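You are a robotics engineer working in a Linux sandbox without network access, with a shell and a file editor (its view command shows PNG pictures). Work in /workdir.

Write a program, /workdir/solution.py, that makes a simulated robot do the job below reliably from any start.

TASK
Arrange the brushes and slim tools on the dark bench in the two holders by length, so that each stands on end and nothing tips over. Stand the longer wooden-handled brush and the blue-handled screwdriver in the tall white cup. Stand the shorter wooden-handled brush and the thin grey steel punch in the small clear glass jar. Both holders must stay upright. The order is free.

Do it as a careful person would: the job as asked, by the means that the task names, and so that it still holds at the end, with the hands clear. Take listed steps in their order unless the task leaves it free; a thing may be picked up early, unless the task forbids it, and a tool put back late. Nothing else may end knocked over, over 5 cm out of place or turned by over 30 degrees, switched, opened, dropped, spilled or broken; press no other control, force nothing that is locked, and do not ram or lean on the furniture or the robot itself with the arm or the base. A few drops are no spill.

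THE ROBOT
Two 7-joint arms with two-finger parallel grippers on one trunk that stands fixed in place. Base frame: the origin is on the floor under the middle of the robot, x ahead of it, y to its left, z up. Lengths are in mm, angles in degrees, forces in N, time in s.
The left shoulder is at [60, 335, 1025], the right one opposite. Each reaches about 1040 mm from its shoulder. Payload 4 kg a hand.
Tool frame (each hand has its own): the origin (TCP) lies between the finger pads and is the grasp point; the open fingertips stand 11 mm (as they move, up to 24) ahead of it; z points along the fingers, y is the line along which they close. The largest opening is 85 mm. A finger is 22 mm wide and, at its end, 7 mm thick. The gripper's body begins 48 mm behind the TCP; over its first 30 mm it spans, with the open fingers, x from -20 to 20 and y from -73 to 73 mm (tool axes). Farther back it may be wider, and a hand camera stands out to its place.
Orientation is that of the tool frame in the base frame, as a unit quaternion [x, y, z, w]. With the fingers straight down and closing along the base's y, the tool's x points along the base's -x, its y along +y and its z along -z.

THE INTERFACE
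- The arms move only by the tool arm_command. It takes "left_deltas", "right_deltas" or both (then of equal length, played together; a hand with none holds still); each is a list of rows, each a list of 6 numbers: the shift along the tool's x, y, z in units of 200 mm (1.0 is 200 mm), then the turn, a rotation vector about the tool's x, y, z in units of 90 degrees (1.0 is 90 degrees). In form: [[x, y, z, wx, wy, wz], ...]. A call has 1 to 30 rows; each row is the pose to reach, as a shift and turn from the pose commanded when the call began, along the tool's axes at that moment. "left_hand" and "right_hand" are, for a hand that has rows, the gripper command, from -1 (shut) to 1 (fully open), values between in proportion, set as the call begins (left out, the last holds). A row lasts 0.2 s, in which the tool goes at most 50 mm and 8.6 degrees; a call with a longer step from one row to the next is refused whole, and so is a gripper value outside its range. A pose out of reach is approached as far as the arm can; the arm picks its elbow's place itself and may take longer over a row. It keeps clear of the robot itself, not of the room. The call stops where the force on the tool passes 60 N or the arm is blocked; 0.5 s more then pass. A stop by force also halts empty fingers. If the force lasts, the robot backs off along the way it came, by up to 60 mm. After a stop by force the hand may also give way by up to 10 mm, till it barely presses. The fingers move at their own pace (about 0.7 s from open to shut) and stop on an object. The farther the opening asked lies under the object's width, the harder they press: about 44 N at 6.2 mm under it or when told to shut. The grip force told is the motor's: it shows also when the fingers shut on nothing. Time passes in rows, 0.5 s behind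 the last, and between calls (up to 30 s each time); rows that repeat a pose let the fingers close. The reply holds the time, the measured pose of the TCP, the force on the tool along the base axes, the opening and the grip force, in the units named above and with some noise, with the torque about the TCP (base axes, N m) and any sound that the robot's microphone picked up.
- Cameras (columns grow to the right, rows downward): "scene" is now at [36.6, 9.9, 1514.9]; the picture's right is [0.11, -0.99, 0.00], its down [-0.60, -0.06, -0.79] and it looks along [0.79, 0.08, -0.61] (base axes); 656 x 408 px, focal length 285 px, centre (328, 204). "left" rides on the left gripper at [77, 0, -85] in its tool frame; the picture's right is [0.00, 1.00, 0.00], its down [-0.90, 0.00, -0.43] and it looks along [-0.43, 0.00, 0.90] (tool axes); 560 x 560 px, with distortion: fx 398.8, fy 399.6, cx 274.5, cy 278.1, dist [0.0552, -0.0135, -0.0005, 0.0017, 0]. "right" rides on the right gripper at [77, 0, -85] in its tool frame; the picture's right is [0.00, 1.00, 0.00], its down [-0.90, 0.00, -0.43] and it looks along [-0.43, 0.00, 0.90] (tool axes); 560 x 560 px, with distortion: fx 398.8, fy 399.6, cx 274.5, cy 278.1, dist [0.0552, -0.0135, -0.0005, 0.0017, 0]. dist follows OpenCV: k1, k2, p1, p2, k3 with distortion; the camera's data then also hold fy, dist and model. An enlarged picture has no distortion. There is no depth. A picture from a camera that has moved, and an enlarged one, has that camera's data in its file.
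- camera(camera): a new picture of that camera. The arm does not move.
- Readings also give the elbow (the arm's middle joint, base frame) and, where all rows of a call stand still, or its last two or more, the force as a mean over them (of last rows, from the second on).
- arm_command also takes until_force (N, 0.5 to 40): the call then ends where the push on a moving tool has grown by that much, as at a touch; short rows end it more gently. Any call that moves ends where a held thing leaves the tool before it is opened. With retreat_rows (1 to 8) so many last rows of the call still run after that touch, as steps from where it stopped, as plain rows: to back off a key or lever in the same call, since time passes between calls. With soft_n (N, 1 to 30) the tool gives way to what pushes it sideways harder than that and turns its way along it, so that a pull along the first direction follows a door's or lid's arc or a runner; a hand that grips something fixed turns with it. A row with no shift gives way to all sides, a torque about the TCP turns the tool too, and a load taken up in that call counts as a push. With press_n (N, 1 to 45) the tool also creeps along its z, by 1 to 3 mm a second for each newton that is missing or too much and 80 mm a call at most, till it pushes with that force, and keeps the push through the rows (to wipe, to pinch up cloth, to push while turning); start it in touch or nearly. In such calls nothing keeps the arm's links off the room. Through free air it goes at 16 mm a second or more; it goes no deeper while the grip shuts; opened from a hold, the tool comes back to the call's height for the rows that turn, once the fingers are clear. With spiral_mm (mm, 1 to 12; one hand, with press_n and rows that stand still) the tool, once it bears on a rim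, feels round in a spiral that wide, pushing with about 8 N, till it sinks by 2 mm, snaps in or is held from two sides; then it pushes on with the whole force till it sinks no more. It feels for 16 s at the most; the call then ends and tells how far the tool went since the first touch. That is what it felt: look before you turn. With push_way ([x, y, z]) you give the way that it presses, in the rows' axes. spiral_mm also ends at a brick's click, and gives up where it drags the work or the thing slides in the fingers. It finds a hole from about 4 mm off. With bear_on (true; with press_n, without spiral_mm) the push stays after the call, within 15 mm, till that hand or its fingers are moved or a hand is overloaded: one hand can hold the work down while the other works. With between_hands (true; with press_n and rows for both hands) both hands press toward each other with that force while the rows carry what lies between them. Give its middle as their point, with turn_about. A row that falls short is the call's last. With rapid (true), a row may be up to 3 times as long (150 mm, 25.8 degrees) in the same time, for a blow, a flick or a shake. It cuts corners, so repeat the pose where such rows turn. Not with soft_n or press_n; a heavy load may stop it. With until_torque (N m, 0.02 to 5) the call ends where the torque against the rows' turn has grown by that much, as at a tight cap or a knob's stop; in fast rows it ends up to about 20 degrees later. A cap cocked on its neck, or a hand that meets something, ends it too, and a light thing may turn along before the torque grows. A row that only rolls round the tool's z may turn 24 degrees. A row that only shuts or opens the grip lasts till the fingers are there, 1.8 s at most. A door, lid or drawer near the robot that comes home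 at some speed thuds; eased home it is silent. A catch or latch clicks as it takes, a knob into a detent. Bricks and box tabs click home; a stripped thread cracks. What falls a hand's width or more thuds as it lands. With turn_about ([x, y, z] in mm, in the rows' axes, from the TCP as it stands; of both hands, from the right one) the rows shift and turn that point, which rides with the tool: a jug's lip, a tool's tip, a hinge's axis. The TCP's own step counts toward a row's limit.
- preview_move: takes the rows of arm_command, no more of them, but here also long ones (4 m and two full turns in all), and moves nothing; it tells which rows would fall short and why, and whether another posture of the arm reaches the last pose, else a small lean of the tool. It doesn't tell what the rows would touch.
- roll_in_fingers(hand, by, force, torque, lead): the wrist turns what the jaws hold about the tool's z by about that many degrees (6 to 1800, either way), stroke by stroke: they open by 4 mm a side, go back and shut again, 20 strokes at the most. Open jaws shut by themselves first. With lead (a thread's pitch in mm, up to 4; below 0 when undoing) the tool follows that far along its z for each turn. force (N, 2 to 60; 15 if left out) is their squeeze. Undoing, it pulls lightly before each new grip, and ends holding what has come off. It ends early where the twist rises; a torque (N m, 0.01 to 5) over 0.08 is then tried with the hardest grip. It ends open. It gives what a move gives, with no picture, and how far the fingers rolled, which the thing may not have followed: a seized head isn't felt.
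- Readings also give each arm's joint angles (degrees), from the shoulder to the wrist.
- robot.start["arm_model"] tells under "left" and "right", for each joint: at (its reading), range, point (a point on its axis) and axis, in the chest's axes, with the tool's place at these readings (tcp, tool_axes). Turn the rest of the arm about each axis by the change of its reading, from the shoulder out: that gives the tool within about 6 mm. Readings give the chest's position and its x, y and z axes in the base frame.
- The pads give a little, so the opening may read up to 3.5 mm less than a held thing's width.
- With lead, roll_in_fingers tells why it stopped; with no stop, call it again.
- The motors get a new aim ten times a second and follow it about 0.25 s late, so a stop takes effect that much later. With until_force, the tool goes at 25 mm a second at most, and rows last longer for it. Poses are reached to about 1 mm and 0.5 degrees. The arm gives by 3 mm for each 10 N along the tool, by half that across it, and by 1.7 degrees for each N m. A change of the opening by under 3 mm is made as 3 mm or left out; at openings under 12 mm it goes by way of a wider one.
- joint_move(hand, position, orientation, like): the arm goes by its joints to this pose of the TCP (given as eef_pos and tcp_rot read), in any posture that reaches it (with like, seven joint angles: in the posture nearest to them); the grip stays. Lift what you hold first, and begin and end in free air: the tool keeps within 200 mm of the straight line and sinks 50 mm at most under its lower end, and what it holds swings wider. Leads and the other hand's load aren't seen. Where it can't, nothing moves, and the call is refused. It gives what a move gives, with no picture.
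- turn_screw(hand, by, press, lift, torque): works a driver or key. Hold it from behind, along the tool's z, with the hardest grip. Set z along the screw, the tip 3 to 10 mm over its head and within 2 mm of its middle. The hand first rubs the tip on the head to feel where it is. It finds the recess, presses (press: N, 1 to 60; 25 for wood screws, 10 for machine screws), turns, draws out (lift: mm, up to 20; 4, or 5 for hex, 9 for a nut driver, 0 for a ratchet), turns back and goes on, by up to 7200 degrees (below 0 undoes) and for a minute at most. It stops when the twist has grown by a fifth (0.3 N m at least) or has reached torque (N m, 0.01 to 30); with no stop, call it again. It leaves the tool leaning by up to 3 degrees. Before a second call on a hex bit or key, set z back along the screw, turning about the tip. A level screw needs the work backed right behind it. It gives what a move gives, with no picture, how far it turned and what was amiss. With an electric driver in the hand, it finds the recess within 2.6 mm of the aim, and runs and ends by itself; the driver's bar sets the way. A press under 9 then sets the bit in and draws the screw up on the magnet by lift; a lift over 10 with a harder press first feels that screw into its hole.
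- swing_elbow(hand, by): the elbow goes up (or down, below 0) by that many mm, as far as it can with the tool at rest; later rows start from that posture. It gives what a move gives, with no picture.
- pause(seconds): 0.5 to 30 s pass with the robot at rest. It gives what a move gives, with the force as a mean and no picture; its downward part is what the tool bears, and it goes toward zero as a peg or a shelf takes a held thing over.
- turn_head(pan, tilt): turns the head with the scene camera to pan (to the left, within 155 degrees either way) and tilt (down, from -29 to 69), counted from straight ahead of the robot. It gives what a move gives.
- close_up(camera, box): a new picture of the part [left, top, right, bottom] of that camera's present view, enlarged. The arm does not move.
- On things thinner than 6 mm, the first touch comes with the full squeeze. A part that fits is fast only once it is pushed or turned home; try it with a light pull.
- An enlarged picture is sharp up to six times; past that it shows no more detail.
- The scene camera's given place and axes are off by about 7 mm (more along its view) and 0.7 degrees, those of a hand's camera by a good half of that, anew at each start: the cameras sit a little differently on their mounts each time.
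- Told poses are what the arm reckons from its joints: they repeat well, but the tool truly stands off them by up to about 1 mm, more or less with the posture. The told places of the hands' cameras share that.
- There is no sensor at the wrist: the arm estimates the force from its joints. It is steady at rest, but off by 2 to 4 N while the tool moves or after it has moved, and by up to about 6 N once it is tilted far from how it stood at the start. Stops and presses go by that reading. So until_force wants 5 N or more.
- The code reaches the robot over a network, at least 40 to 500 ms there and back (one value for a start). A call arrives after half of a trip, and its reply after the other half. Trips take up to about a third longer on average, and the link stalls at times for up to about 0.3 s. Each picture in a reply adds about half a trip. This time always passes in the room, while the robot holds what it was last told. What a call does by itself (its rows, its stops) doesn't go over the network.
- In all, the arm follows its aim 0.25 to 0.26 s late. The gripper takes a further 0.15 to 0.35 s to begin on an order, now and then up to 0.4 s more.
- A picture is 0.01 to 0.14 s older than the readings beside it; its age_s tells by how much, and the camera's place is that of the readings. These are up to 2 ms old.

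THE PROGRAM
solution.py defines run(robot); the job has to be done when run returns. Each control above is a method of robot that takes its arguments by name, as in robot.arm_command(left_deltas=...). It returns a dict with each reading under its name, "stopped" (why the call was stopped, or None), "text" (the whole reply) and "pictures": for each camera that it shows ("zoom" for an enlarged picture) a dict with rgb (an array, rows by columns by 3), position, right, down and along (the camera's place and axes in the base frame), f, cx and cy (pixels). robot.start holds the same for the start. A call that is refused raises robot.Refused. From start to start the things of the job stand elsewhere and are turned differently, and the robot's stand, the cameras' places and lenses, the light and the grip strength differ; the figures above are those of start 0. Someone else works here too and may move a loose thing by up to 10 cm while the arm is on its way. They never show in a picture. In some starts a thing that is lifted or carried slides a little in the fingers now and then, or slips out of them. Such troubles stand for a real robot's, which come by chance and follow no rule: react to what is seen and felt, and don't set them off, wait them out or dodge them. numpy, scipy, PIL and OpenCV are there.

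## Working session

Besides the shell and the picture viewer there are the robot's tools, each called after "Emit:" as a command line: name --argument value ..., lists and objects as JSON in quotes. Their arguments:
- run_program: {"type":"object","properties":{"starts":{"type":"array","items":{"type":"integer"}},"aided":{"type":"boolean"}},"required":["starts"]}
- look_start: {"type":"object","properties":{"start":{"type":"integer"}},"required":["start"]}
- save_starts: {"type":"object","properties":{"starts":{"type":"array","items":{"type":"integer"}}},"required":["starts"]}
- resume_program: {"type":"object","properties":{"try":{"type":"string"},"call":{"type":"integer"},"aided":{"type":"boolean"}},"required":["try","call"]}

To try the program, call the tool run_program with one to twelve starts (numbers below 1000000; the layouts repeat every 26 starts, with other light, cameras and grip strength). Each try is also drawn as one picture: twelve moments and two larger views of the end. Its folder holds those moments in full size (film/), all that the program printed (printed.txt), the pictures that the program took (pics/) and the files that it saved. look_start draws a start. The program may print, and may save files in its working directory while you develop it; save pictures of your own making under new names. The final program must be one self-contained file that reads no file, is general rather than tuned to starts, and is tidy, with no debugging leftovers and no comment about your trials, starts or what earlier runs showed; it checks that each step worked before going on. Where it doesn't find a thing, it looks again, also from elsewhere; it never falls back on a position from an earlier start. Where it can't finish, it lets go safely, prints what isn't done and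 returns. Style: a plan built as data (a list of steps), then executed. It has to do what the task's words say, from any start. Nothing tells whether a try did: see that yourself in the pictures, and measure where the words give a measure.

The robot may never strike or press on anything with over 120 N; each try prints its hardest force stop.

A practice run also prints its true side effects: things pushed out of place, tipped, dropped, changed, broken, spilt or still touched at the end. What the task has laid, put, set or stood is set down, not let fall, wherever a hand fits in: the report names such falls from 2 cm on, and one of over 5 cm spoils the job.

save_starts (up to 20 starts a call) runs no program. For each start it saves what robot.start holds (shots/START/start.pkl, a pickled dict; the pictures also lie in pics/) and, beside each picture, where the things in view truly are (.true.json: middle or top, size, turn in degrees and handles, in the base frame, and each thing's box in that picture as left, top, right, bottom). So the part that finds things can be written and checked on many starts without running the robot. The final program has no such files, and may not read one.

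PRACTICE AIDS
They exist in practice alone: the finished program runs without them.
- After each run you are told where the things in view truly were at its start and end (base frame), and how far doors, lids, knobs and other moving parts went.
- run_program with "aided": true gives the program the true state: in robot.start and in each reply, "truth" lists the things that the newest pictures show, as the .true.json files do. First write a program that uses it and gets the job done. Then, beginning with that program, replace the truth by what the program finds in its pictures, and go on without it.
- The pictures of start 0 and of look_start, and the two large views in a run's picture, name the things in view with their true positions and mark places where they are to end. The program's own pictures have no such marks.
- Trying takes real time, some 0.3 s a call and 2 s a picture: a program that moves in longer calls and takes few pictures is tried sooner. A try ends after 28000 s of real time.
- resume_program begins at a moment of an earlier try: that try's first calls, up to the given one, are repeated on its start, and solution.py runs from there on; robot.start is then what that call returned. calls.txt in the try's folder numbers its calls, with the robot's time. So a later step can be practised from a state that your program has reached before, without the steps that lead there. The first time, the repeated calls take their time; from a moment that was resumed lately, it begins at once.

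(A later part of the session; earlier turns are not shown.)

View /workdir/v/a.png

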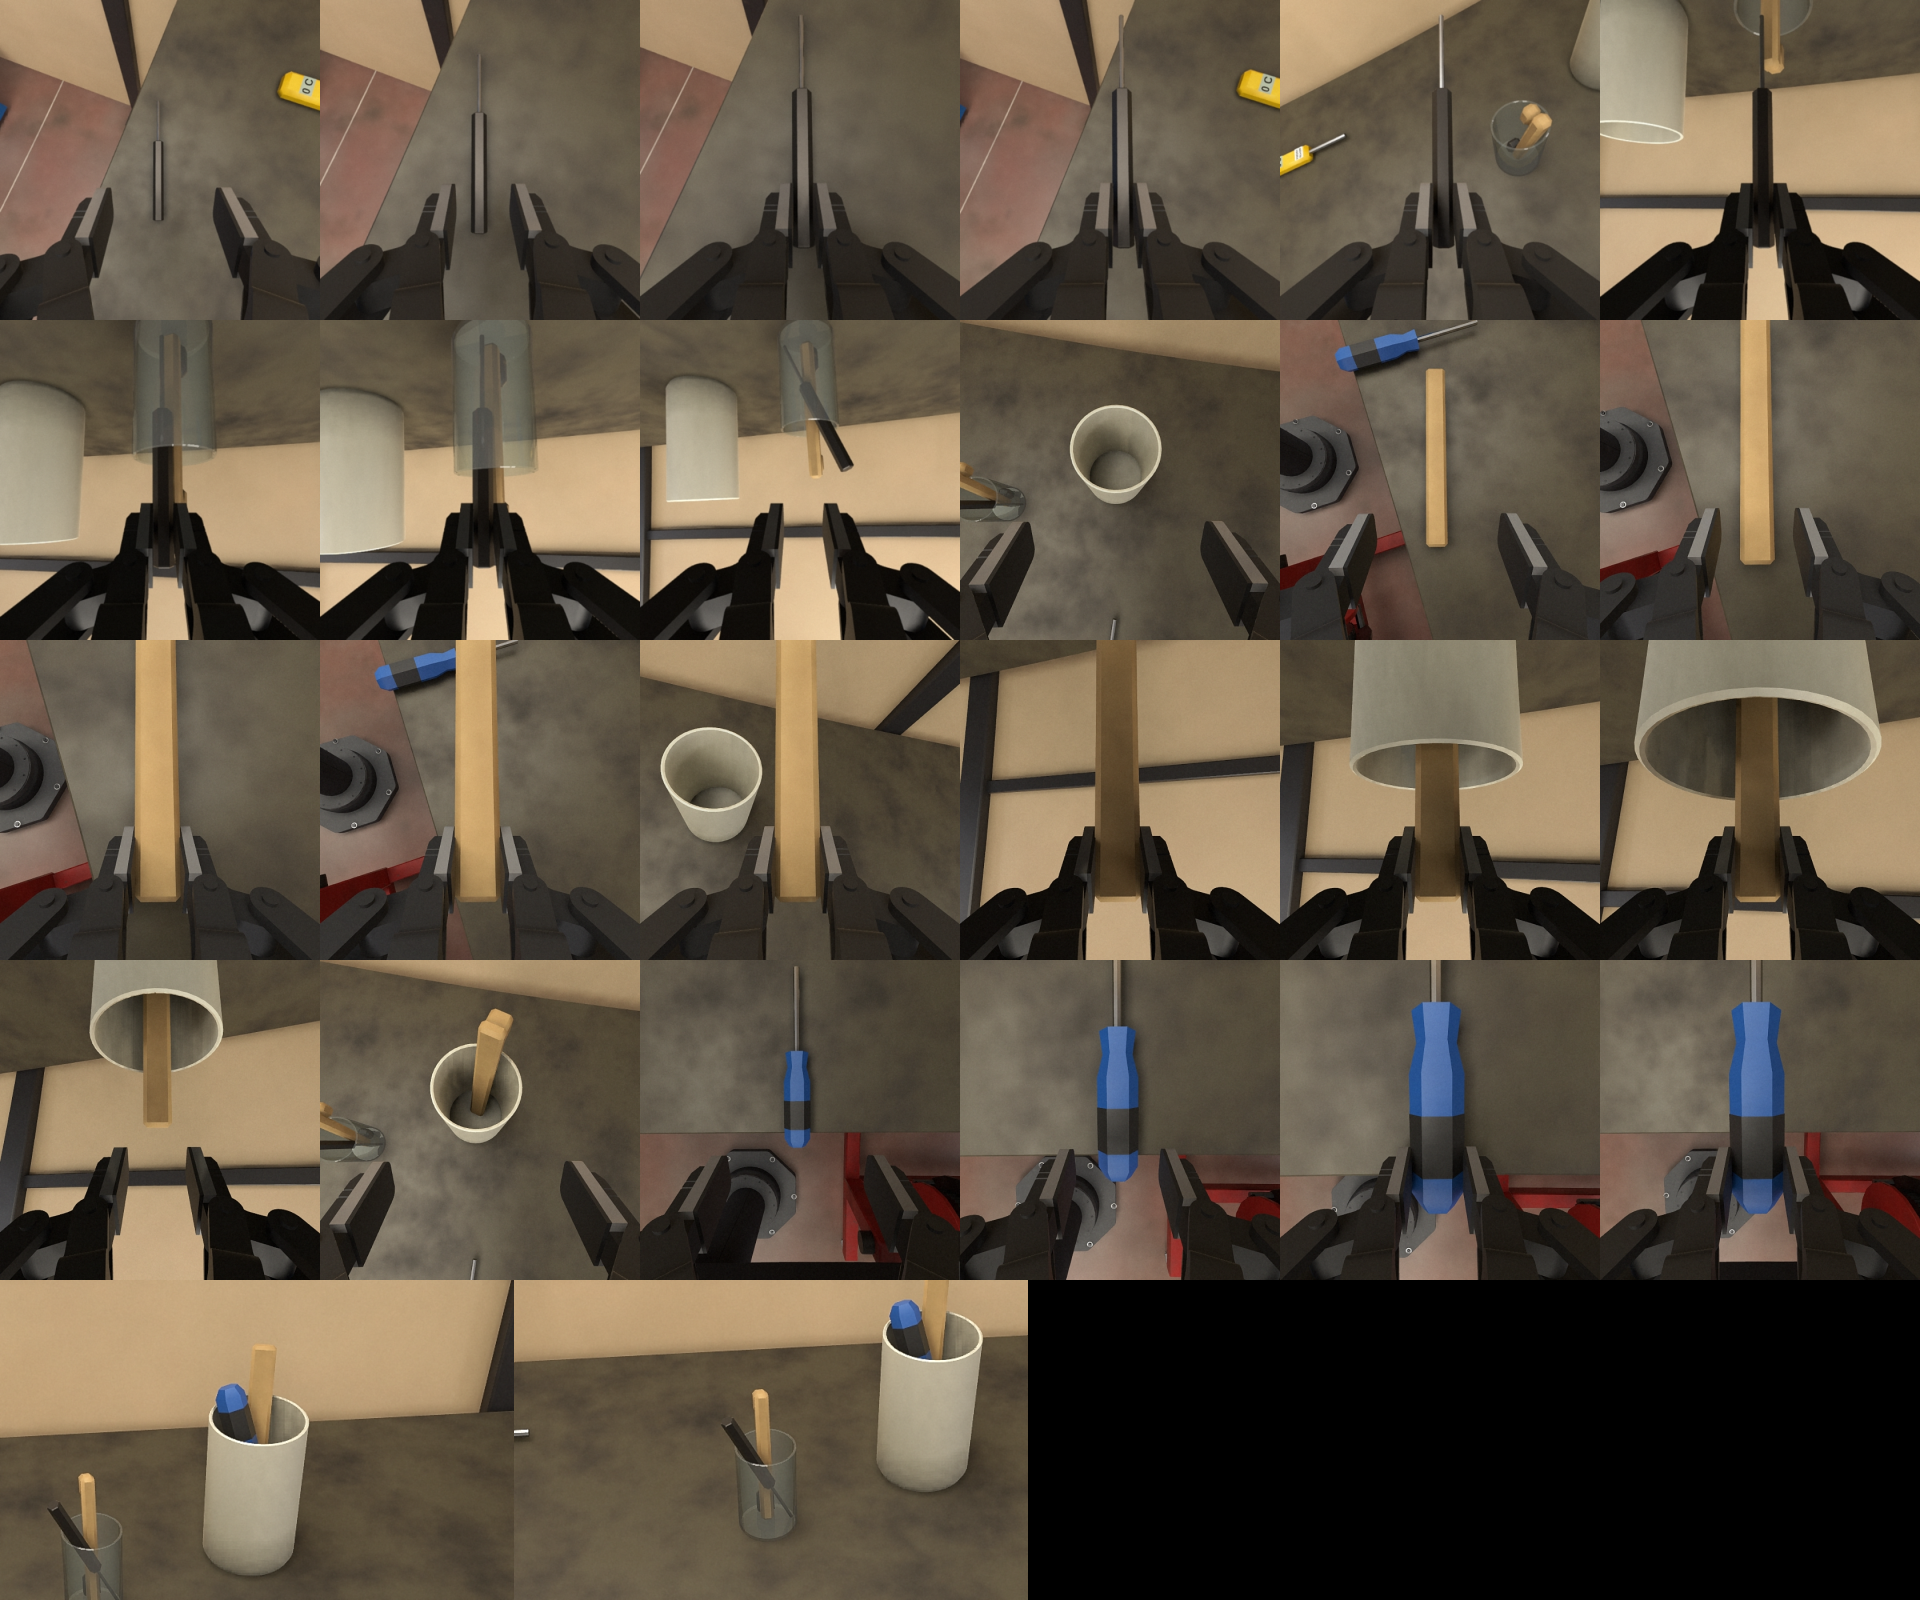

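```bash
cd /workdir
grep -A4 "picture 16 " runs/009_start1/trace.txt | cut -c1-150;  for n in 11 33 44; do grep -A6 "picture $n " runs/009_start1/trace.txt | sed 's/q\[[^]]*\]//' | cut -c1-150; done; grep -n "19[0-9]\.\|20[0-4]\." runs/009_start1/calls.txt; grep -o "dq[0-9]*" runs/009_start1/trace.txt | sort | uniq -c | tr '\n' ' '
```

```text
--- picture 16 lying punch
155.8 arm_command left [730.4, 427.1, 893.1] e[-0.  -0.3 -0. ] q[-15.1, 41.0, -18.1, 90.5, 56.3, 25.4, -63.2] ez1344 w30.0 gf0.0 F[0.2, 4.2, 0.3] 
159.7 arm_command left [730.7, 426.9, 885.6] e[ 0.3 -0.5  2.5] q[-14.1, 41.5, -16.6, 91.0, 57.3, 24.2, -64.7] ez1341 w30.4 gf0.2 F[0.4, 2.3, 4.3] 
--- picture 17 open punch
162.2 arm_command left [730.4, 428.0, 886.3] e[-0.   0.6  3.2] q[-13.9, 41.3, -16.2, 91.2, 57.6, 23.8, -65.2] ez1342 w12.0 gf31.9 F[-0.6, 2.3, 6.1] 
--- picture 11 deep short brush
98.6 arm_command left [774.0, -38.3, 999.3] e[-0.2  0.9  0.1]  ez1291 w12.0 gf31.9 F[-1.0, 1.5, 1.0] 
102.6 arm_command left [773.9, -39.5, 993.1] e[-0.3 -0.3  6.9]  ez1289 w12.0 gf32.0 F[-0.8, 2.5, 2.4] ["stopped in row 16 (left hand): the force on th
--- picture 12 rest short brush
104.8 arm_command left [774.6, -39.4, 993.1] e[0.7 0.1 0. ]  ez1289 w22.0 gf0.1 F[-1.6, 2.3, 2.8] 
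107.8 arm_command left [723.1, -45.3, 1051.2] e[0.5 0.4 0.1]  ez1331 w22.0 gf0.0 F[0.9, 1.2, 0.5] 
--- picture 13 away short brush
--- picture 33 deep long brush
293.5 arm_command right [863.3, -204.0, 1057.5] e[-0.2  0.3 -0.1]  ez1319 w22.0 gf31.2 F[-0.2, 2.0, -3.3] 
298.0 arm_command right [863.4, -204.3, 1050.3] e[-0.1  0.   5.7]  ez1318 w22.0 gf31.7 F[-0.4, 0.6, -2.1] ["stopped in row 18 (right hand): the force 
--- picture 34 rest long brush
300.2 arm_command right [863.4, -204.3, 1050.3] e[0. 0. 0.]  ez1318 w32.0 gf0.1 F[-0.4, 0.4, -2.7] 
303.2 arm_command right [813.3, -191.0, 1109.3] e[ 0.1 -0.2 -0.1]  ez1359 w32.0 gf0.1 F[0.3, -1.1, -3.5] 
--- picture 35 away long brush
--- picture 44 deep screwdriver
368.0 arm_command right [805.0, -215.1, 1035.4] e[ 0.4 -0.   0.2]  ez1269 w27.9 gf31.9 F[-2.8, 3.5, -2.8] 
371.9 arm_command right [805.0, -215.1, 1027.0] e[ 0.4 -0.   4.8]  ez1264 w27.9 gf32.4 F[-1.1, 4.3, 0.8] ["stopped in row 16 (right hand): the force o
--- picture 45 rest screwdriver
374.1 arm_command right [805.1, -215.2, 1027.5] e[ 0.1 -0.1  0.5]  ez1264 w37.6 gf0.1 F[-1.4, 3.7, 0.9] 
377.1 arm_command right [769.0, -272.9, 1058.6] e[-0.5 -0.1  0.2]  ez1292 w38.0 gf0.0 F[-0.9, 5.0, -1.4] 
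--- picture 46 away screwdriver
90:90 191.4 s arm_command
91:91 191.7 s camera
92:92 193.7 s arm_command
93:93 198.0 s arm_command
94:94 198.3 s camera
95:95 200.7 s arm_command
96:96 203.7 s arm_command
97:97 204.9 s arm_command
     44 dq1       1 dq15      18 dq2       4 dq3       2 dq4       2 dq5       3 dq6       1 dq7 
```

```bash
cd /workdir && ls -la . dev runs && cat dev/build.sh && cat dev/p1_shapes.py
```

```text
.:
total 80
drwxr-xr-x  8 agent agent  4096 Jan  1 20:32 .
drwxr-xr-x 22 root  root   4096 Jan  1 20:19 ..
drwxr-xr-x  2 agent agent  4096 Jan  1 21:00 dev
drwxr-xr-x  2 agent agent  4096 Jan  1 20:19 pics
drwxr-xr-x 10 agent agent  4096 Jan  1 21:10 runs
drwxr-xr-x 15 agent agent  4096 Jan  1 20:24 shots
-rw-r--r--  1 agent agent 43210 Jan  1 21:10 solution.py
drwxr-xr-x  3 agent agent  4096 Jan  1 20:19 start0
drwxr-xr-x  2 agent agent  4096 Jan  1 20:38 v

dev:
total 80
drwxr-xr-x 2 agent agent  4096 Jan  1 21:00 .
drwxr-xr-x 8 agent agent  4096 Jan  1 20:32 ..
-rw-r--r-- 1 agent agent  4606 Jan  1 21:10 aided_eyes.py
-rw-r--r-- 1 agent agent  2027 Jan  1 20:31 base.py
-rw-r--r-- 1 agent agent   120 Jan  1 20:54 build.sh
-rw-r--r-- 1 agent agent   593 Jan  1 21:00 ds.py
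-rw-r--r-- 1 agent agent  6342 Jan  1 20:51 p1_shapes.py
-rw-r--r-- 1 agent agent 10208 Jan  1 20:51 p2_arm.py
-rw-r--r-- 1 agent agent 12459 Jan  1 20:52 p4_plan.py
-rw-r--r-- 1 agent agent  9595 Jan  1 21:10 p5_run.py
-rw-r--r-- 1 agent agent  2199 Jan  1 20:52 t_plan.py

runs:
total 40
drwxr-xr-x 10 agent agent 4096 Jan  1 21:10 .
drwxr-xr-x  8 agent agent 4096 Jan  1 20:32 ..
drwxr-xr-x  4 agent agent 4096 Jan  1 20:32 002_start4
drwxr-xr-x  4 agent agent 4096 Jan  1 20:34 003_start4
drwxr-xr-x  4 agent agent 4096 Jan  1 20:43 004_start4
drwxr-xr-x  4 agent agent 4096 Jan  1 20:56 005_start1
drwxr-xr-x  4 agent agent 4096 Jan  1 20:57 006_start1
drwxr-xr-x  4 agent agent 4096 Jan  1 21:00 007_start1
drwxr-xr-x  4 agent agent 4096 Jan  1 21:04 008_start1
drwxr-xr-x  4 agent agent 4096 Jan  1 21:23 009_start1
cd /workdir/dev
case $1 in
aided) cat p1_shapes.py p2_arm.py p4_plan.py aided_eyes.py p5_run.py > ../solution.py;;
esac
"""Stand two brushes, a screwdriver and a punch on end in a cup and a jar.

Each thing is gripped near one end with the fingers tilted toward its other end (its foot), turned
upright, lowered into its holder until it touches the floor, leant against the rim and let go.
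Lengths are in mm, angles in degrees, poses are 4 x 4 matrices in the base frame.
"""
import itertools
from dataclasses import dataclass, field

import cv2
import numpy as np
from scipy import ndimage
from scipy.spatial.transform import Rotation

BENCH = 860.0
UP = np.array([0.0, 0.0, 1.0])


class Trouble(Exception):
    """A step did not work."""


# ---------------------------------------------------------------- poses

def unit(v):
    v = np.asarray(v, float)
    return v / np.maximum(np.linalg.norm(v, axis=-1, keepdims=True), 1e-9)


def heading(degrees):
    a = np.radians(degrees)
    return np.stack([np.cos(a), np.sin(a), np.zeros_like(a)], -1)


def bearing(v):
    return np.degrees(np.arctan2(v[..., 1], v[..., 0]))


def pose(rotation=None, position=(0, 0, 0)):
    rotation = np.eye(3) if rotation is None else rotation
    position = np.asarray(position, float)
    T = np.zeros(np.broadcast_shapes(rotation.shape[:-2], position.shape[:-1]) + (4, 4))
    T[..., :3, :3], T[..., :3, 3], T[..., 3, 3] = rotation, position, 1.0
    return T


def turn(axis, degrees):
    """Rotation matrices about an axis."""
    vector = unit(axis) * np.radians(np.asarray(degrees, float))[..., None]
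    return Rotation.from_rotvec(vector.reshape(-1, 3)).as_matrix().reshape(vector.shape + (3,))


def axes(z, x):
    """The rotation whose z is the given one and whose x is nearest to the given one."""
    z = unit(z)
    x = unit(x - z * np.sum(z * x, -1, keepdims=True))
    return np.stack([x, np.cross(z, x), np.broadcast_to(z, x.shape)], -1)


def shifted(T, by):
    return pose(T[..., :3, :3], T[..., :3, 3] + by)


def apply(T, points):
    return points @ np.swapaxes(T[..., :3, :3], -1, -2) + T[..., None, :3, 3]


def gap(A, B):
    """Shift and rotation vector from pose A to pose B, along A's axes."""
    D = np.linalg.inv(A) @ B
    return D[:3, 3], Rotation.from_matrix(D[:3, :3]).as_rotvec(degrees=True)


def between(A, B, count):
    shift, spin = gap(A, B)
    share = np.linspace(0, 1, count)[:, None]
    return A @ pose(Rotation.from_rotvec(share * spin, degrees=True).as_matrix(), share * shift)


# ---------------------------------------------------------------- the things

@dataclass
class Part:
    """A convex piece of a thing that is stretched along the thing's x."""
    colour: str
    corners: np.ndarray

    def __post_init__(self):
        self.low, self.high = self.corners.min(0), self.corners.max(0)


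def block(colour, x0, x1, half_width, z0, z1, chamfer=3.0):
    low, high = np.array([x0, -half_width, z0]), np.array([x1, half_width, z1])
    signs = np.array(list(itertools.product((-1, 1), repeat=3)))
    halves = (high - low) / 2 - chamfer * (1 - np.eye(3))
    return Part(colour, (low + high) / 2 + (halves[:, None] * signs).reshape(-1, 3))


def shank(colour, sides, *stations):
    a = np.arange(sides) * 2 * np.pi / sides
    return Part(colour, np.array([(x, r * np.cos(t), r * np.sin(t)) for x, r in stations for t in a]))


@dataclass
class Rod:
    """A slim thing; its frame lies in its middle, with x toward the bristles or the tip."""
    name: str
    parts: list
    feet: tuple          # the ends (signs along x) on which it may stand
    grip_at: float       # distance of the grip from the other end
    rolls: tuple = (0,)  # the turns about x in which it can lie

    def __post_init__(self):
        self.corners = np.vstack([p.corners for p in self.parts])
        self.length = np.ptp(self.corners[:, 0])
        skin, capsules = [self.corners], []
        for p in self.parts:
            middle, half = (p.low + p.high) / 2, (p.high - p.low) / 2
            rim = p.corners[np.abs(p.corners[:, 0] - middle[0]) < half[0] + 1e-6]
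            ring = cv2.convexHull(rim[:, 1:].astype(np.float32))[:, 0]
            for x in np.arange(p.low[0] + 4, p.high[0] - 3, 6.0):
                skin.append(np.column_stack([np.full(len(ring), x), ring]))
            radius = half[2] + 0.7
            along, across = max(half[0] - radius / 2, 0), max(half[1] - half[2], 0)
            for y in {-across, across}:
                capsules.append((middle + [-along, y, 0], middle + [along, y, 0], radius))
        self.skin = np.vstack(skin)
        self.capsules = np.array([c[:2] for c in capsules])
        self.capsule_radii = np.array([c[2] for c in capsules])
        beads = [(a + (b - a) * s, r) for a, b, r in capsules
                 for s in np.linspace(0, 1, 2 + int(np.linalg.norm(b - a) / 12))]
        self.beads = np.array([[*centre, r] for centre, r in beads])

    def lying(self, x, y, yaw, roll=0):
        R = turn(UP, yaw) @ turn([1, 0, 0], roll)
        return pose(R, [x, y, BENCH - (self.corners @ R[2]).min()])


@dataclass
class Holder:
    name: str
    radius: float
    wall: float
    height: float
    floor: float

    def __post_init__(self):
        self.top, self.bore = BENCH + self.height, self.radius - self.wall


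SHORT_BRUSH = Rod("short brush", [block("wood", -65, 65, 6, 0, 12), block("dark", 43, 65, 8, -12, 0),
                                  block("wood", -61, -41, 6, -12, 0)], (1, -1), 17, (0, 90, 180, 270))
LONG_BRUSH = Rod("long brush", [block("wood", -100, 100, 11, 1, 15), block("brass", 28, 98, 9, -15, 1),
                                block("wood", -95, -75, 11, -15, 1)], (1, -1), 24, (0, 90, 180, 270))
PUNCH = Rod("punch", [shank("dark", 6, (-70, 5), (-68, 6), (20, 6)), shank("steel", 6, (20, 1.5), (70, 1.5))],
            (1,), 28)
SCREWDRIVER = Rod("screwdriver", [shank("blue", 6, (-90, 7), (-88, 10), (-80, 14), (-70, 14)),
                                  shank("dark", 6, (-70, 14), (-40, 14)),
                                  shank("blue", 6, (-40, 14), (-20, 14), (-5, 10)),
                                  shank("blue", 6, (-5, 10), (10, 12)),
                                  shank("steel", 6, (10, 3), (90, 3))], (1,), 21)
CUP = Holder("cup", 44.5, 3.0, 150.0, 7.0)
JAR = Holder("jar", 27.0, 2.0, 90.0, 7.0)
RODS = {r.name: r for r in (SHORT_BRUSH, LONG_BRUSH, PUNCH, SCREWDRIVER)}
HOLDERS = {h.name: h for h in (CUP, JAR)}
```

```bash
cd /workdir && cat dev/p2_arm.py
```

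```text
# ---------------------------------------------------------------- the arms

HANDS = ("left", "right")
SHOULDER = {"left": np.array([60.0, 335.0, 1025.0]), "right": np.array([60.0, -335.0, 1025.0])}
SIGNS = {"left": np.array([-1, 1, 1, 1, 1, 1, 1]), "right": np.array([1, 1, -1, 1, -1, 1, -1])}
LINKS = (420.8, 314.4, 309.5)
JOINT_LOW = np.array([-168, -118, -168, 16, -168, -110, -168])
JOINT_HIGH = np.array([168, 118, 168, 139, 168, 110, 168])
SWIVELS = np.radians(np.arange(-50, 51, 10))
FLANGE = np.diag([-1.0, -1.0, 1.0])
FULL_OPENING = 85.0
PAD_HALF_WIDTH = 11.0


def forward(hand, joints):
    """Tool pose, elbow and wrist for joint angles."""
    q = joints * SIGNS[hand]
    R, point, points = np.eye(3), SHOULDER[hand], []
    for i in range(7):
        R = R @ turn((0, 1, 0) if i % 2 else UP, q[..., i])
        if i % 2:
            point = point + LINKS[i // 2] * R[..., 2]
            points.append(point)
    return pose(R @ FLANGE, point), points[0], points[1]


def wrapped(degrees):
    return (degrees + 180) % 360 - 180


def zyz(R):
    """Both sets of z-y-z angles of rotations."""
    tilt = np.arccos(np.clip(R[..., 2, 2], -1, 1))
    first = np.degrees(np.stack([np.arctan2(R[..., 1, 2], R[..., 0, 2]), tilt,
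                                 np.arctan2(R[..., 2, 1], -R[..., 2, 0])], -1))
    return first, wrapped(first * [1, -1, 1] + [180, 0, 180])


def postures(hand, T):
    """Joint angles for tool poses, by swivel and wrist flip, with their strain (inf: no posture), elbows, wrists."""
    R = T[..., None, :3, :3]
    wrist = T[..., None, :3, 3] - LINKS[2] * R[..., 2]
    span = np.linalg.norm(wrist - SHOULDER[hand], axis=-1, keepdims=True)
    line = (wrist - SHOULDER[hand]) / span
    rise = unit(UP - line * line[..., 2:])
    ahead = (span ** 2 + LINKS[0] ** 2 - LINKS[1] ** 2) / (2 * span)
    out = np.sqrt(np.maximum(LINKS[0] ** 2 - ahead ** 2, 1.0))
    elbow = SHOULDER[hand] + ahead * line + out * (np.cos(SWIVELS)[:, None] * rise
                                                   + np.sin(SWIVELS)[:, None] * np.cross(line, rise))
    upper, fore = unit(elbow - SHOULDER[hand]), unit(wrist - elbow)
    hinge = unit(np.cross(upper, fore))
    bend = np.degrees(np.arccos(np.clip(np.sum(upper * fore, -1, keepdims=True), -1, 1)))
    one, other = zyz(np.stack([np.cross(hinge, upper), hinge, upper], -1))
    shoulder = np.where(np.abs(one[..., 2:]) <= 90, one, other)
    flips = zyz(np.stack([np.cross(hinge, fore), hinge, fore], -2) @ R @ FLANGE)
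    q = np.concatenate([np.concatenate([shoulder, bend, flip], -1) for flip in flips], -2) * SIGNS[hand]
    room = np.minimum(q - JOINT_LOW, JOINT_HIGH - q)
    strain = (np.sum(np.maximum(1 - room / 25, 0) ** 2, -1) + 2 * np.maximum(1 - np.abs(q[..., 5]) / 25, 0)
              + np.tile(SWIVELS, 2) ** 2)
    elbow = np.concatenate([elbow, elbow], -2)
    return q, np.where(room.min(-1) >= 0, strain, np.inf), elbow, np.broadcast_to(wrist, elbow.shape)


def fingertip(opening):
    """How far the fingertips stand ahead of the TCP."""
    return np.sqrt(57.2 ** 2 - (opening / 2 - 6) ** 2) - 33


def finger_beads(opening):
    """Balls (x, y, z, radius) in the tool frame that cover the fingers."""
    tip, y = fingertip(opening), opening / 2
    pad = [(x, y + 3.5, tip - back, 4.5) for x in (-7, 0, 7) for back in (4, 11, 19, 27, 35)]
    backing = [(0, y + 7, tip - back, 7.5) for back in (13, 23, 33)]
    beads = np.array(pad + backing)
    return np.vstack([beads, beads * [1, -1, 1, 1]])


def body_beads(opening):
    """Balls in the tool frame that cover the rest of the hand, its cameras and the wrist."""
    share = np.linspace(0, 1, 4)[:, None]
    tip, y = fingertip(opening), opening / 2
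    outer = (1 - share) * [0, y + 22, tip - 52, 14] + share * [0, 54 + y / 6, -72 - y / 2.5, 14]
    inner = (1 - share) * [0, y + 6, tip - 48, 16] + share * [0, 14, -84, 21]
    side = np.vstack([outer, inner, [(0, 24, -90, 22), (58, 30, -155, 22)]])
    middle = [(0, 0, -68, 20), (80, 0, -101, 22), (55, 0, -116, 10), (58, 0, -155, 22)]
    barrel = [(0, 0, z, 43) for z in range(-128, -250, -28)] + [(0, 0, -275, 52), (0, 0, -310, 55)]
    return np.vstack([side, side * [1, -1, 1, 1], middle, barrel])


def link_beads(hand, elbow, wrist):
    share = np.linspace(0, 1, 6)[:, None]
    elbow, wrist = elbow[..., None, :], wrist[..., None, :]
    centres = np.concatenate([elbow + share * (wrist - elbow), elbow + 0.6 * share * (SHOULDER[hand] - elbow)], -2)
    return centres, np.full(12, 58.0)


def segment_distance(points, a, b):
    share = np.clip((points - a) @ (b - a) / max((b - a) @ (b - a), 1e-9), 0, 1)
    return np.linalg.norm(points - a - share[..., None] * (b - a), axis=-1)


@dataclass
class Load:
    """What a hand holds: the thing, its pose in the tool frame and the end that is to go down."""
    rod: Rod
    grip: np.ndarray
    foot: int
    width: float

    def beads(self):
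        return np.column_stack([apply(self.grip, self.rod.beads[:, :3]), self.rod.beads[:, 3]])


@dataclass
class World:
    """Where things are believed to be."""
    places: dict = field(default_factory=dict)   # name: pose (a holder's frame is the middle of its base)
    doubt: dict = field(default_factory=dict)    # name: how far the place may be off
    inside: dict = field(default_factory=dict)   # name of a rod: name of the holder it stands in
    clutter: list = field(default_factory=list)  # other low things, as (end, end, radius)

    def without(self, *names):
        places = {n: T for n, T in self.places.items() if n not in names}
        return World(places, self.doubt, self.inside, self.clutter)

    def clearance(self, centres, radii):
        """Least distance of sets of balls (last axis but one) to the things."""
        least = np.full(centres.shape[:-1], 1000.0)
        for name, T in self.places.items():
            if name in HOLDERS:
                h = HOLDERS[name]
                across = np.linalg.norm(centres[..., :2] - T[:2, 3], axis=-1) - h.radius + h.wall / 2
                distance = np.hypot(across, np.maximum(centres[..., 2] - h.top + h.wall / 2, 0)) - h.wall / 2
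            else:
                rod = RODS[name]
                distance = np.min([segment_distance(centres, *apply(T, ends)) - r
                                   for ends, r in zip(rod.capsules, rod.capsule_radii)], 0)
            least = np.minimum(least, distance - self.doubt.get(name, 0))
        for a, b, r in self.clutter:
            least = np.minimum(least, segment_distance(centres, a, b) - r)
        return (least - radii).min(-1)

    def room(self, centres, radii):
        """Least distance to the things, the bench top and the robot's trunk and head."""
        trunk = segment_distance(centres, np.array([-20.0, 0, 800]), np.array([-20.0, 0, 1520])) - 130
        fixed = (np.minimum(centres[..., 2] - BENCH, trunk) - radii).min(-1)
        return np.minimum(fixed, self.clearance(centres, radii))


def hand_beads(opening, load=None):
    if load:
        return np.vstack([finger_beads(load.width), body_beads(load.width), load.beads()])
    return np.vstack([finger_beads(opening), body_beads(opening)])


def best_posture(hand, poses, world, near=None):
    """The easiest posture that serves a run of close poses: its cost and its joint angles at the first."""
    q, strain, elbow, wrist = postures(hand, np.asarray(poses))
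    cost = strain.max(0)
    if not np.isfinite(cost).any():
        return np.inf, None
    if len(q) > 1:
        jump = np.abs(np.diff(q[..., 4:], axis=0)).max((0, 2))
        cost = np.where(jump < 40, cost + jump / 40, np.inf)
    cost = np.where(world.room(*link_beads(hand, elbow, wrist)).min(0) > 25, cost, np.inf)
    if near is not None:
        cost = cost + np.abs(q[0] - near) @ [1, 1, 0.5, 1, 1, 1, 0.5] / 250
    best = int(np.argmin(cost))
    return cost[best], q[0, best]


def arm_room(hand, joints, beads, world):
    T, elbow, wrist = forward(hand, joints)
    return np.minimum(world.room(apply(T, beads[:, :3]), beads[:, 3]), world.room(*link_beads(hand, elbow, wrist)))


def route(hand, start, goal, beads, world, margin=30.0):
    """Joint angles to pass through, with straight joint moves between them that keep clear of everything."""
    ends = np.array([start, goal])
    at_ends = np.minimum(arm_room(hand, ends, beads, world) - 3, margin)
    end_points = forward(hand, ends)[0][:, :3, 3]

    def free(a, b):
        joints = np.linspace(a, b, 3 + int(np.abs(b - a).sum() / 3))
        away = np.linalg.norm(forward(hand, joints)[0][:, None, :3, 3] - end_points, axis=-1)
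        needed = np.minimum(margin, (at_ends + 0.15 * away).min(-1))
        return bool(np.all(arm_room(hand, joints, beads, world) >= needed))

    def raised(joints, height):
        T = forward(hand, joints)[0]
        homeward = unit((SHOULDER[hand] - T[:3, 3]) * [1, 1, 0])
        for back in (0, 0.5, 1):
            q, strain = postures(hand, shifted(T, height * (UP + back * homeward)))[:2]
            change = np.where(np.isfinite(strain), np.abs(q - joints).sum(-1), np.inf)
            if change.min() < 60 + height / 2:
                return q[np.argmin(change)]
        return joints + np.array([0, -1, 0, 0, 0, 0, 0]) * height / 10 * np.cos(np.radians(joints[2]))

    if free(start, goal):
        return [goal]
    heights = (0, 40, 90, 150, 220, 300)
    firsts = {h: q for h in heights if free(start, q := raised(start, h) if h else start)}
    lasts = {h: q for h in heights if free(q := raised(goal, h) if h else goal, goal)}
    pairs = sorted(itertools.product(firsts, lasts), key=sum)
    for a, b in pairs:
        if free(firsts[a], lasts[b]):
            return [firsts[a]] * (a > 0) + [lasts[b]] * (b > 0) + [goal]
    chance = np.random.default_rng(0)
    for _ in range(150 if pairs else 0):
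        a, b = pairs[chance.integers(len(pairs))]
        via = firsts[a] + chance.random(7) * (lasts[b] - firsts[a]) + chance.normal(0, 15, 7)
        via = np.clip(via, JOINT_LOW, JOINT_HIGH)
        if free(firsts[a], via) and free(via, lasts[b]):
            return [firsts[a]] * (a > 0) + [via] + [lasts[b]] * (b > 0) + [goal]
    raise Trouble(f"no free way for the {hand} arm")
```

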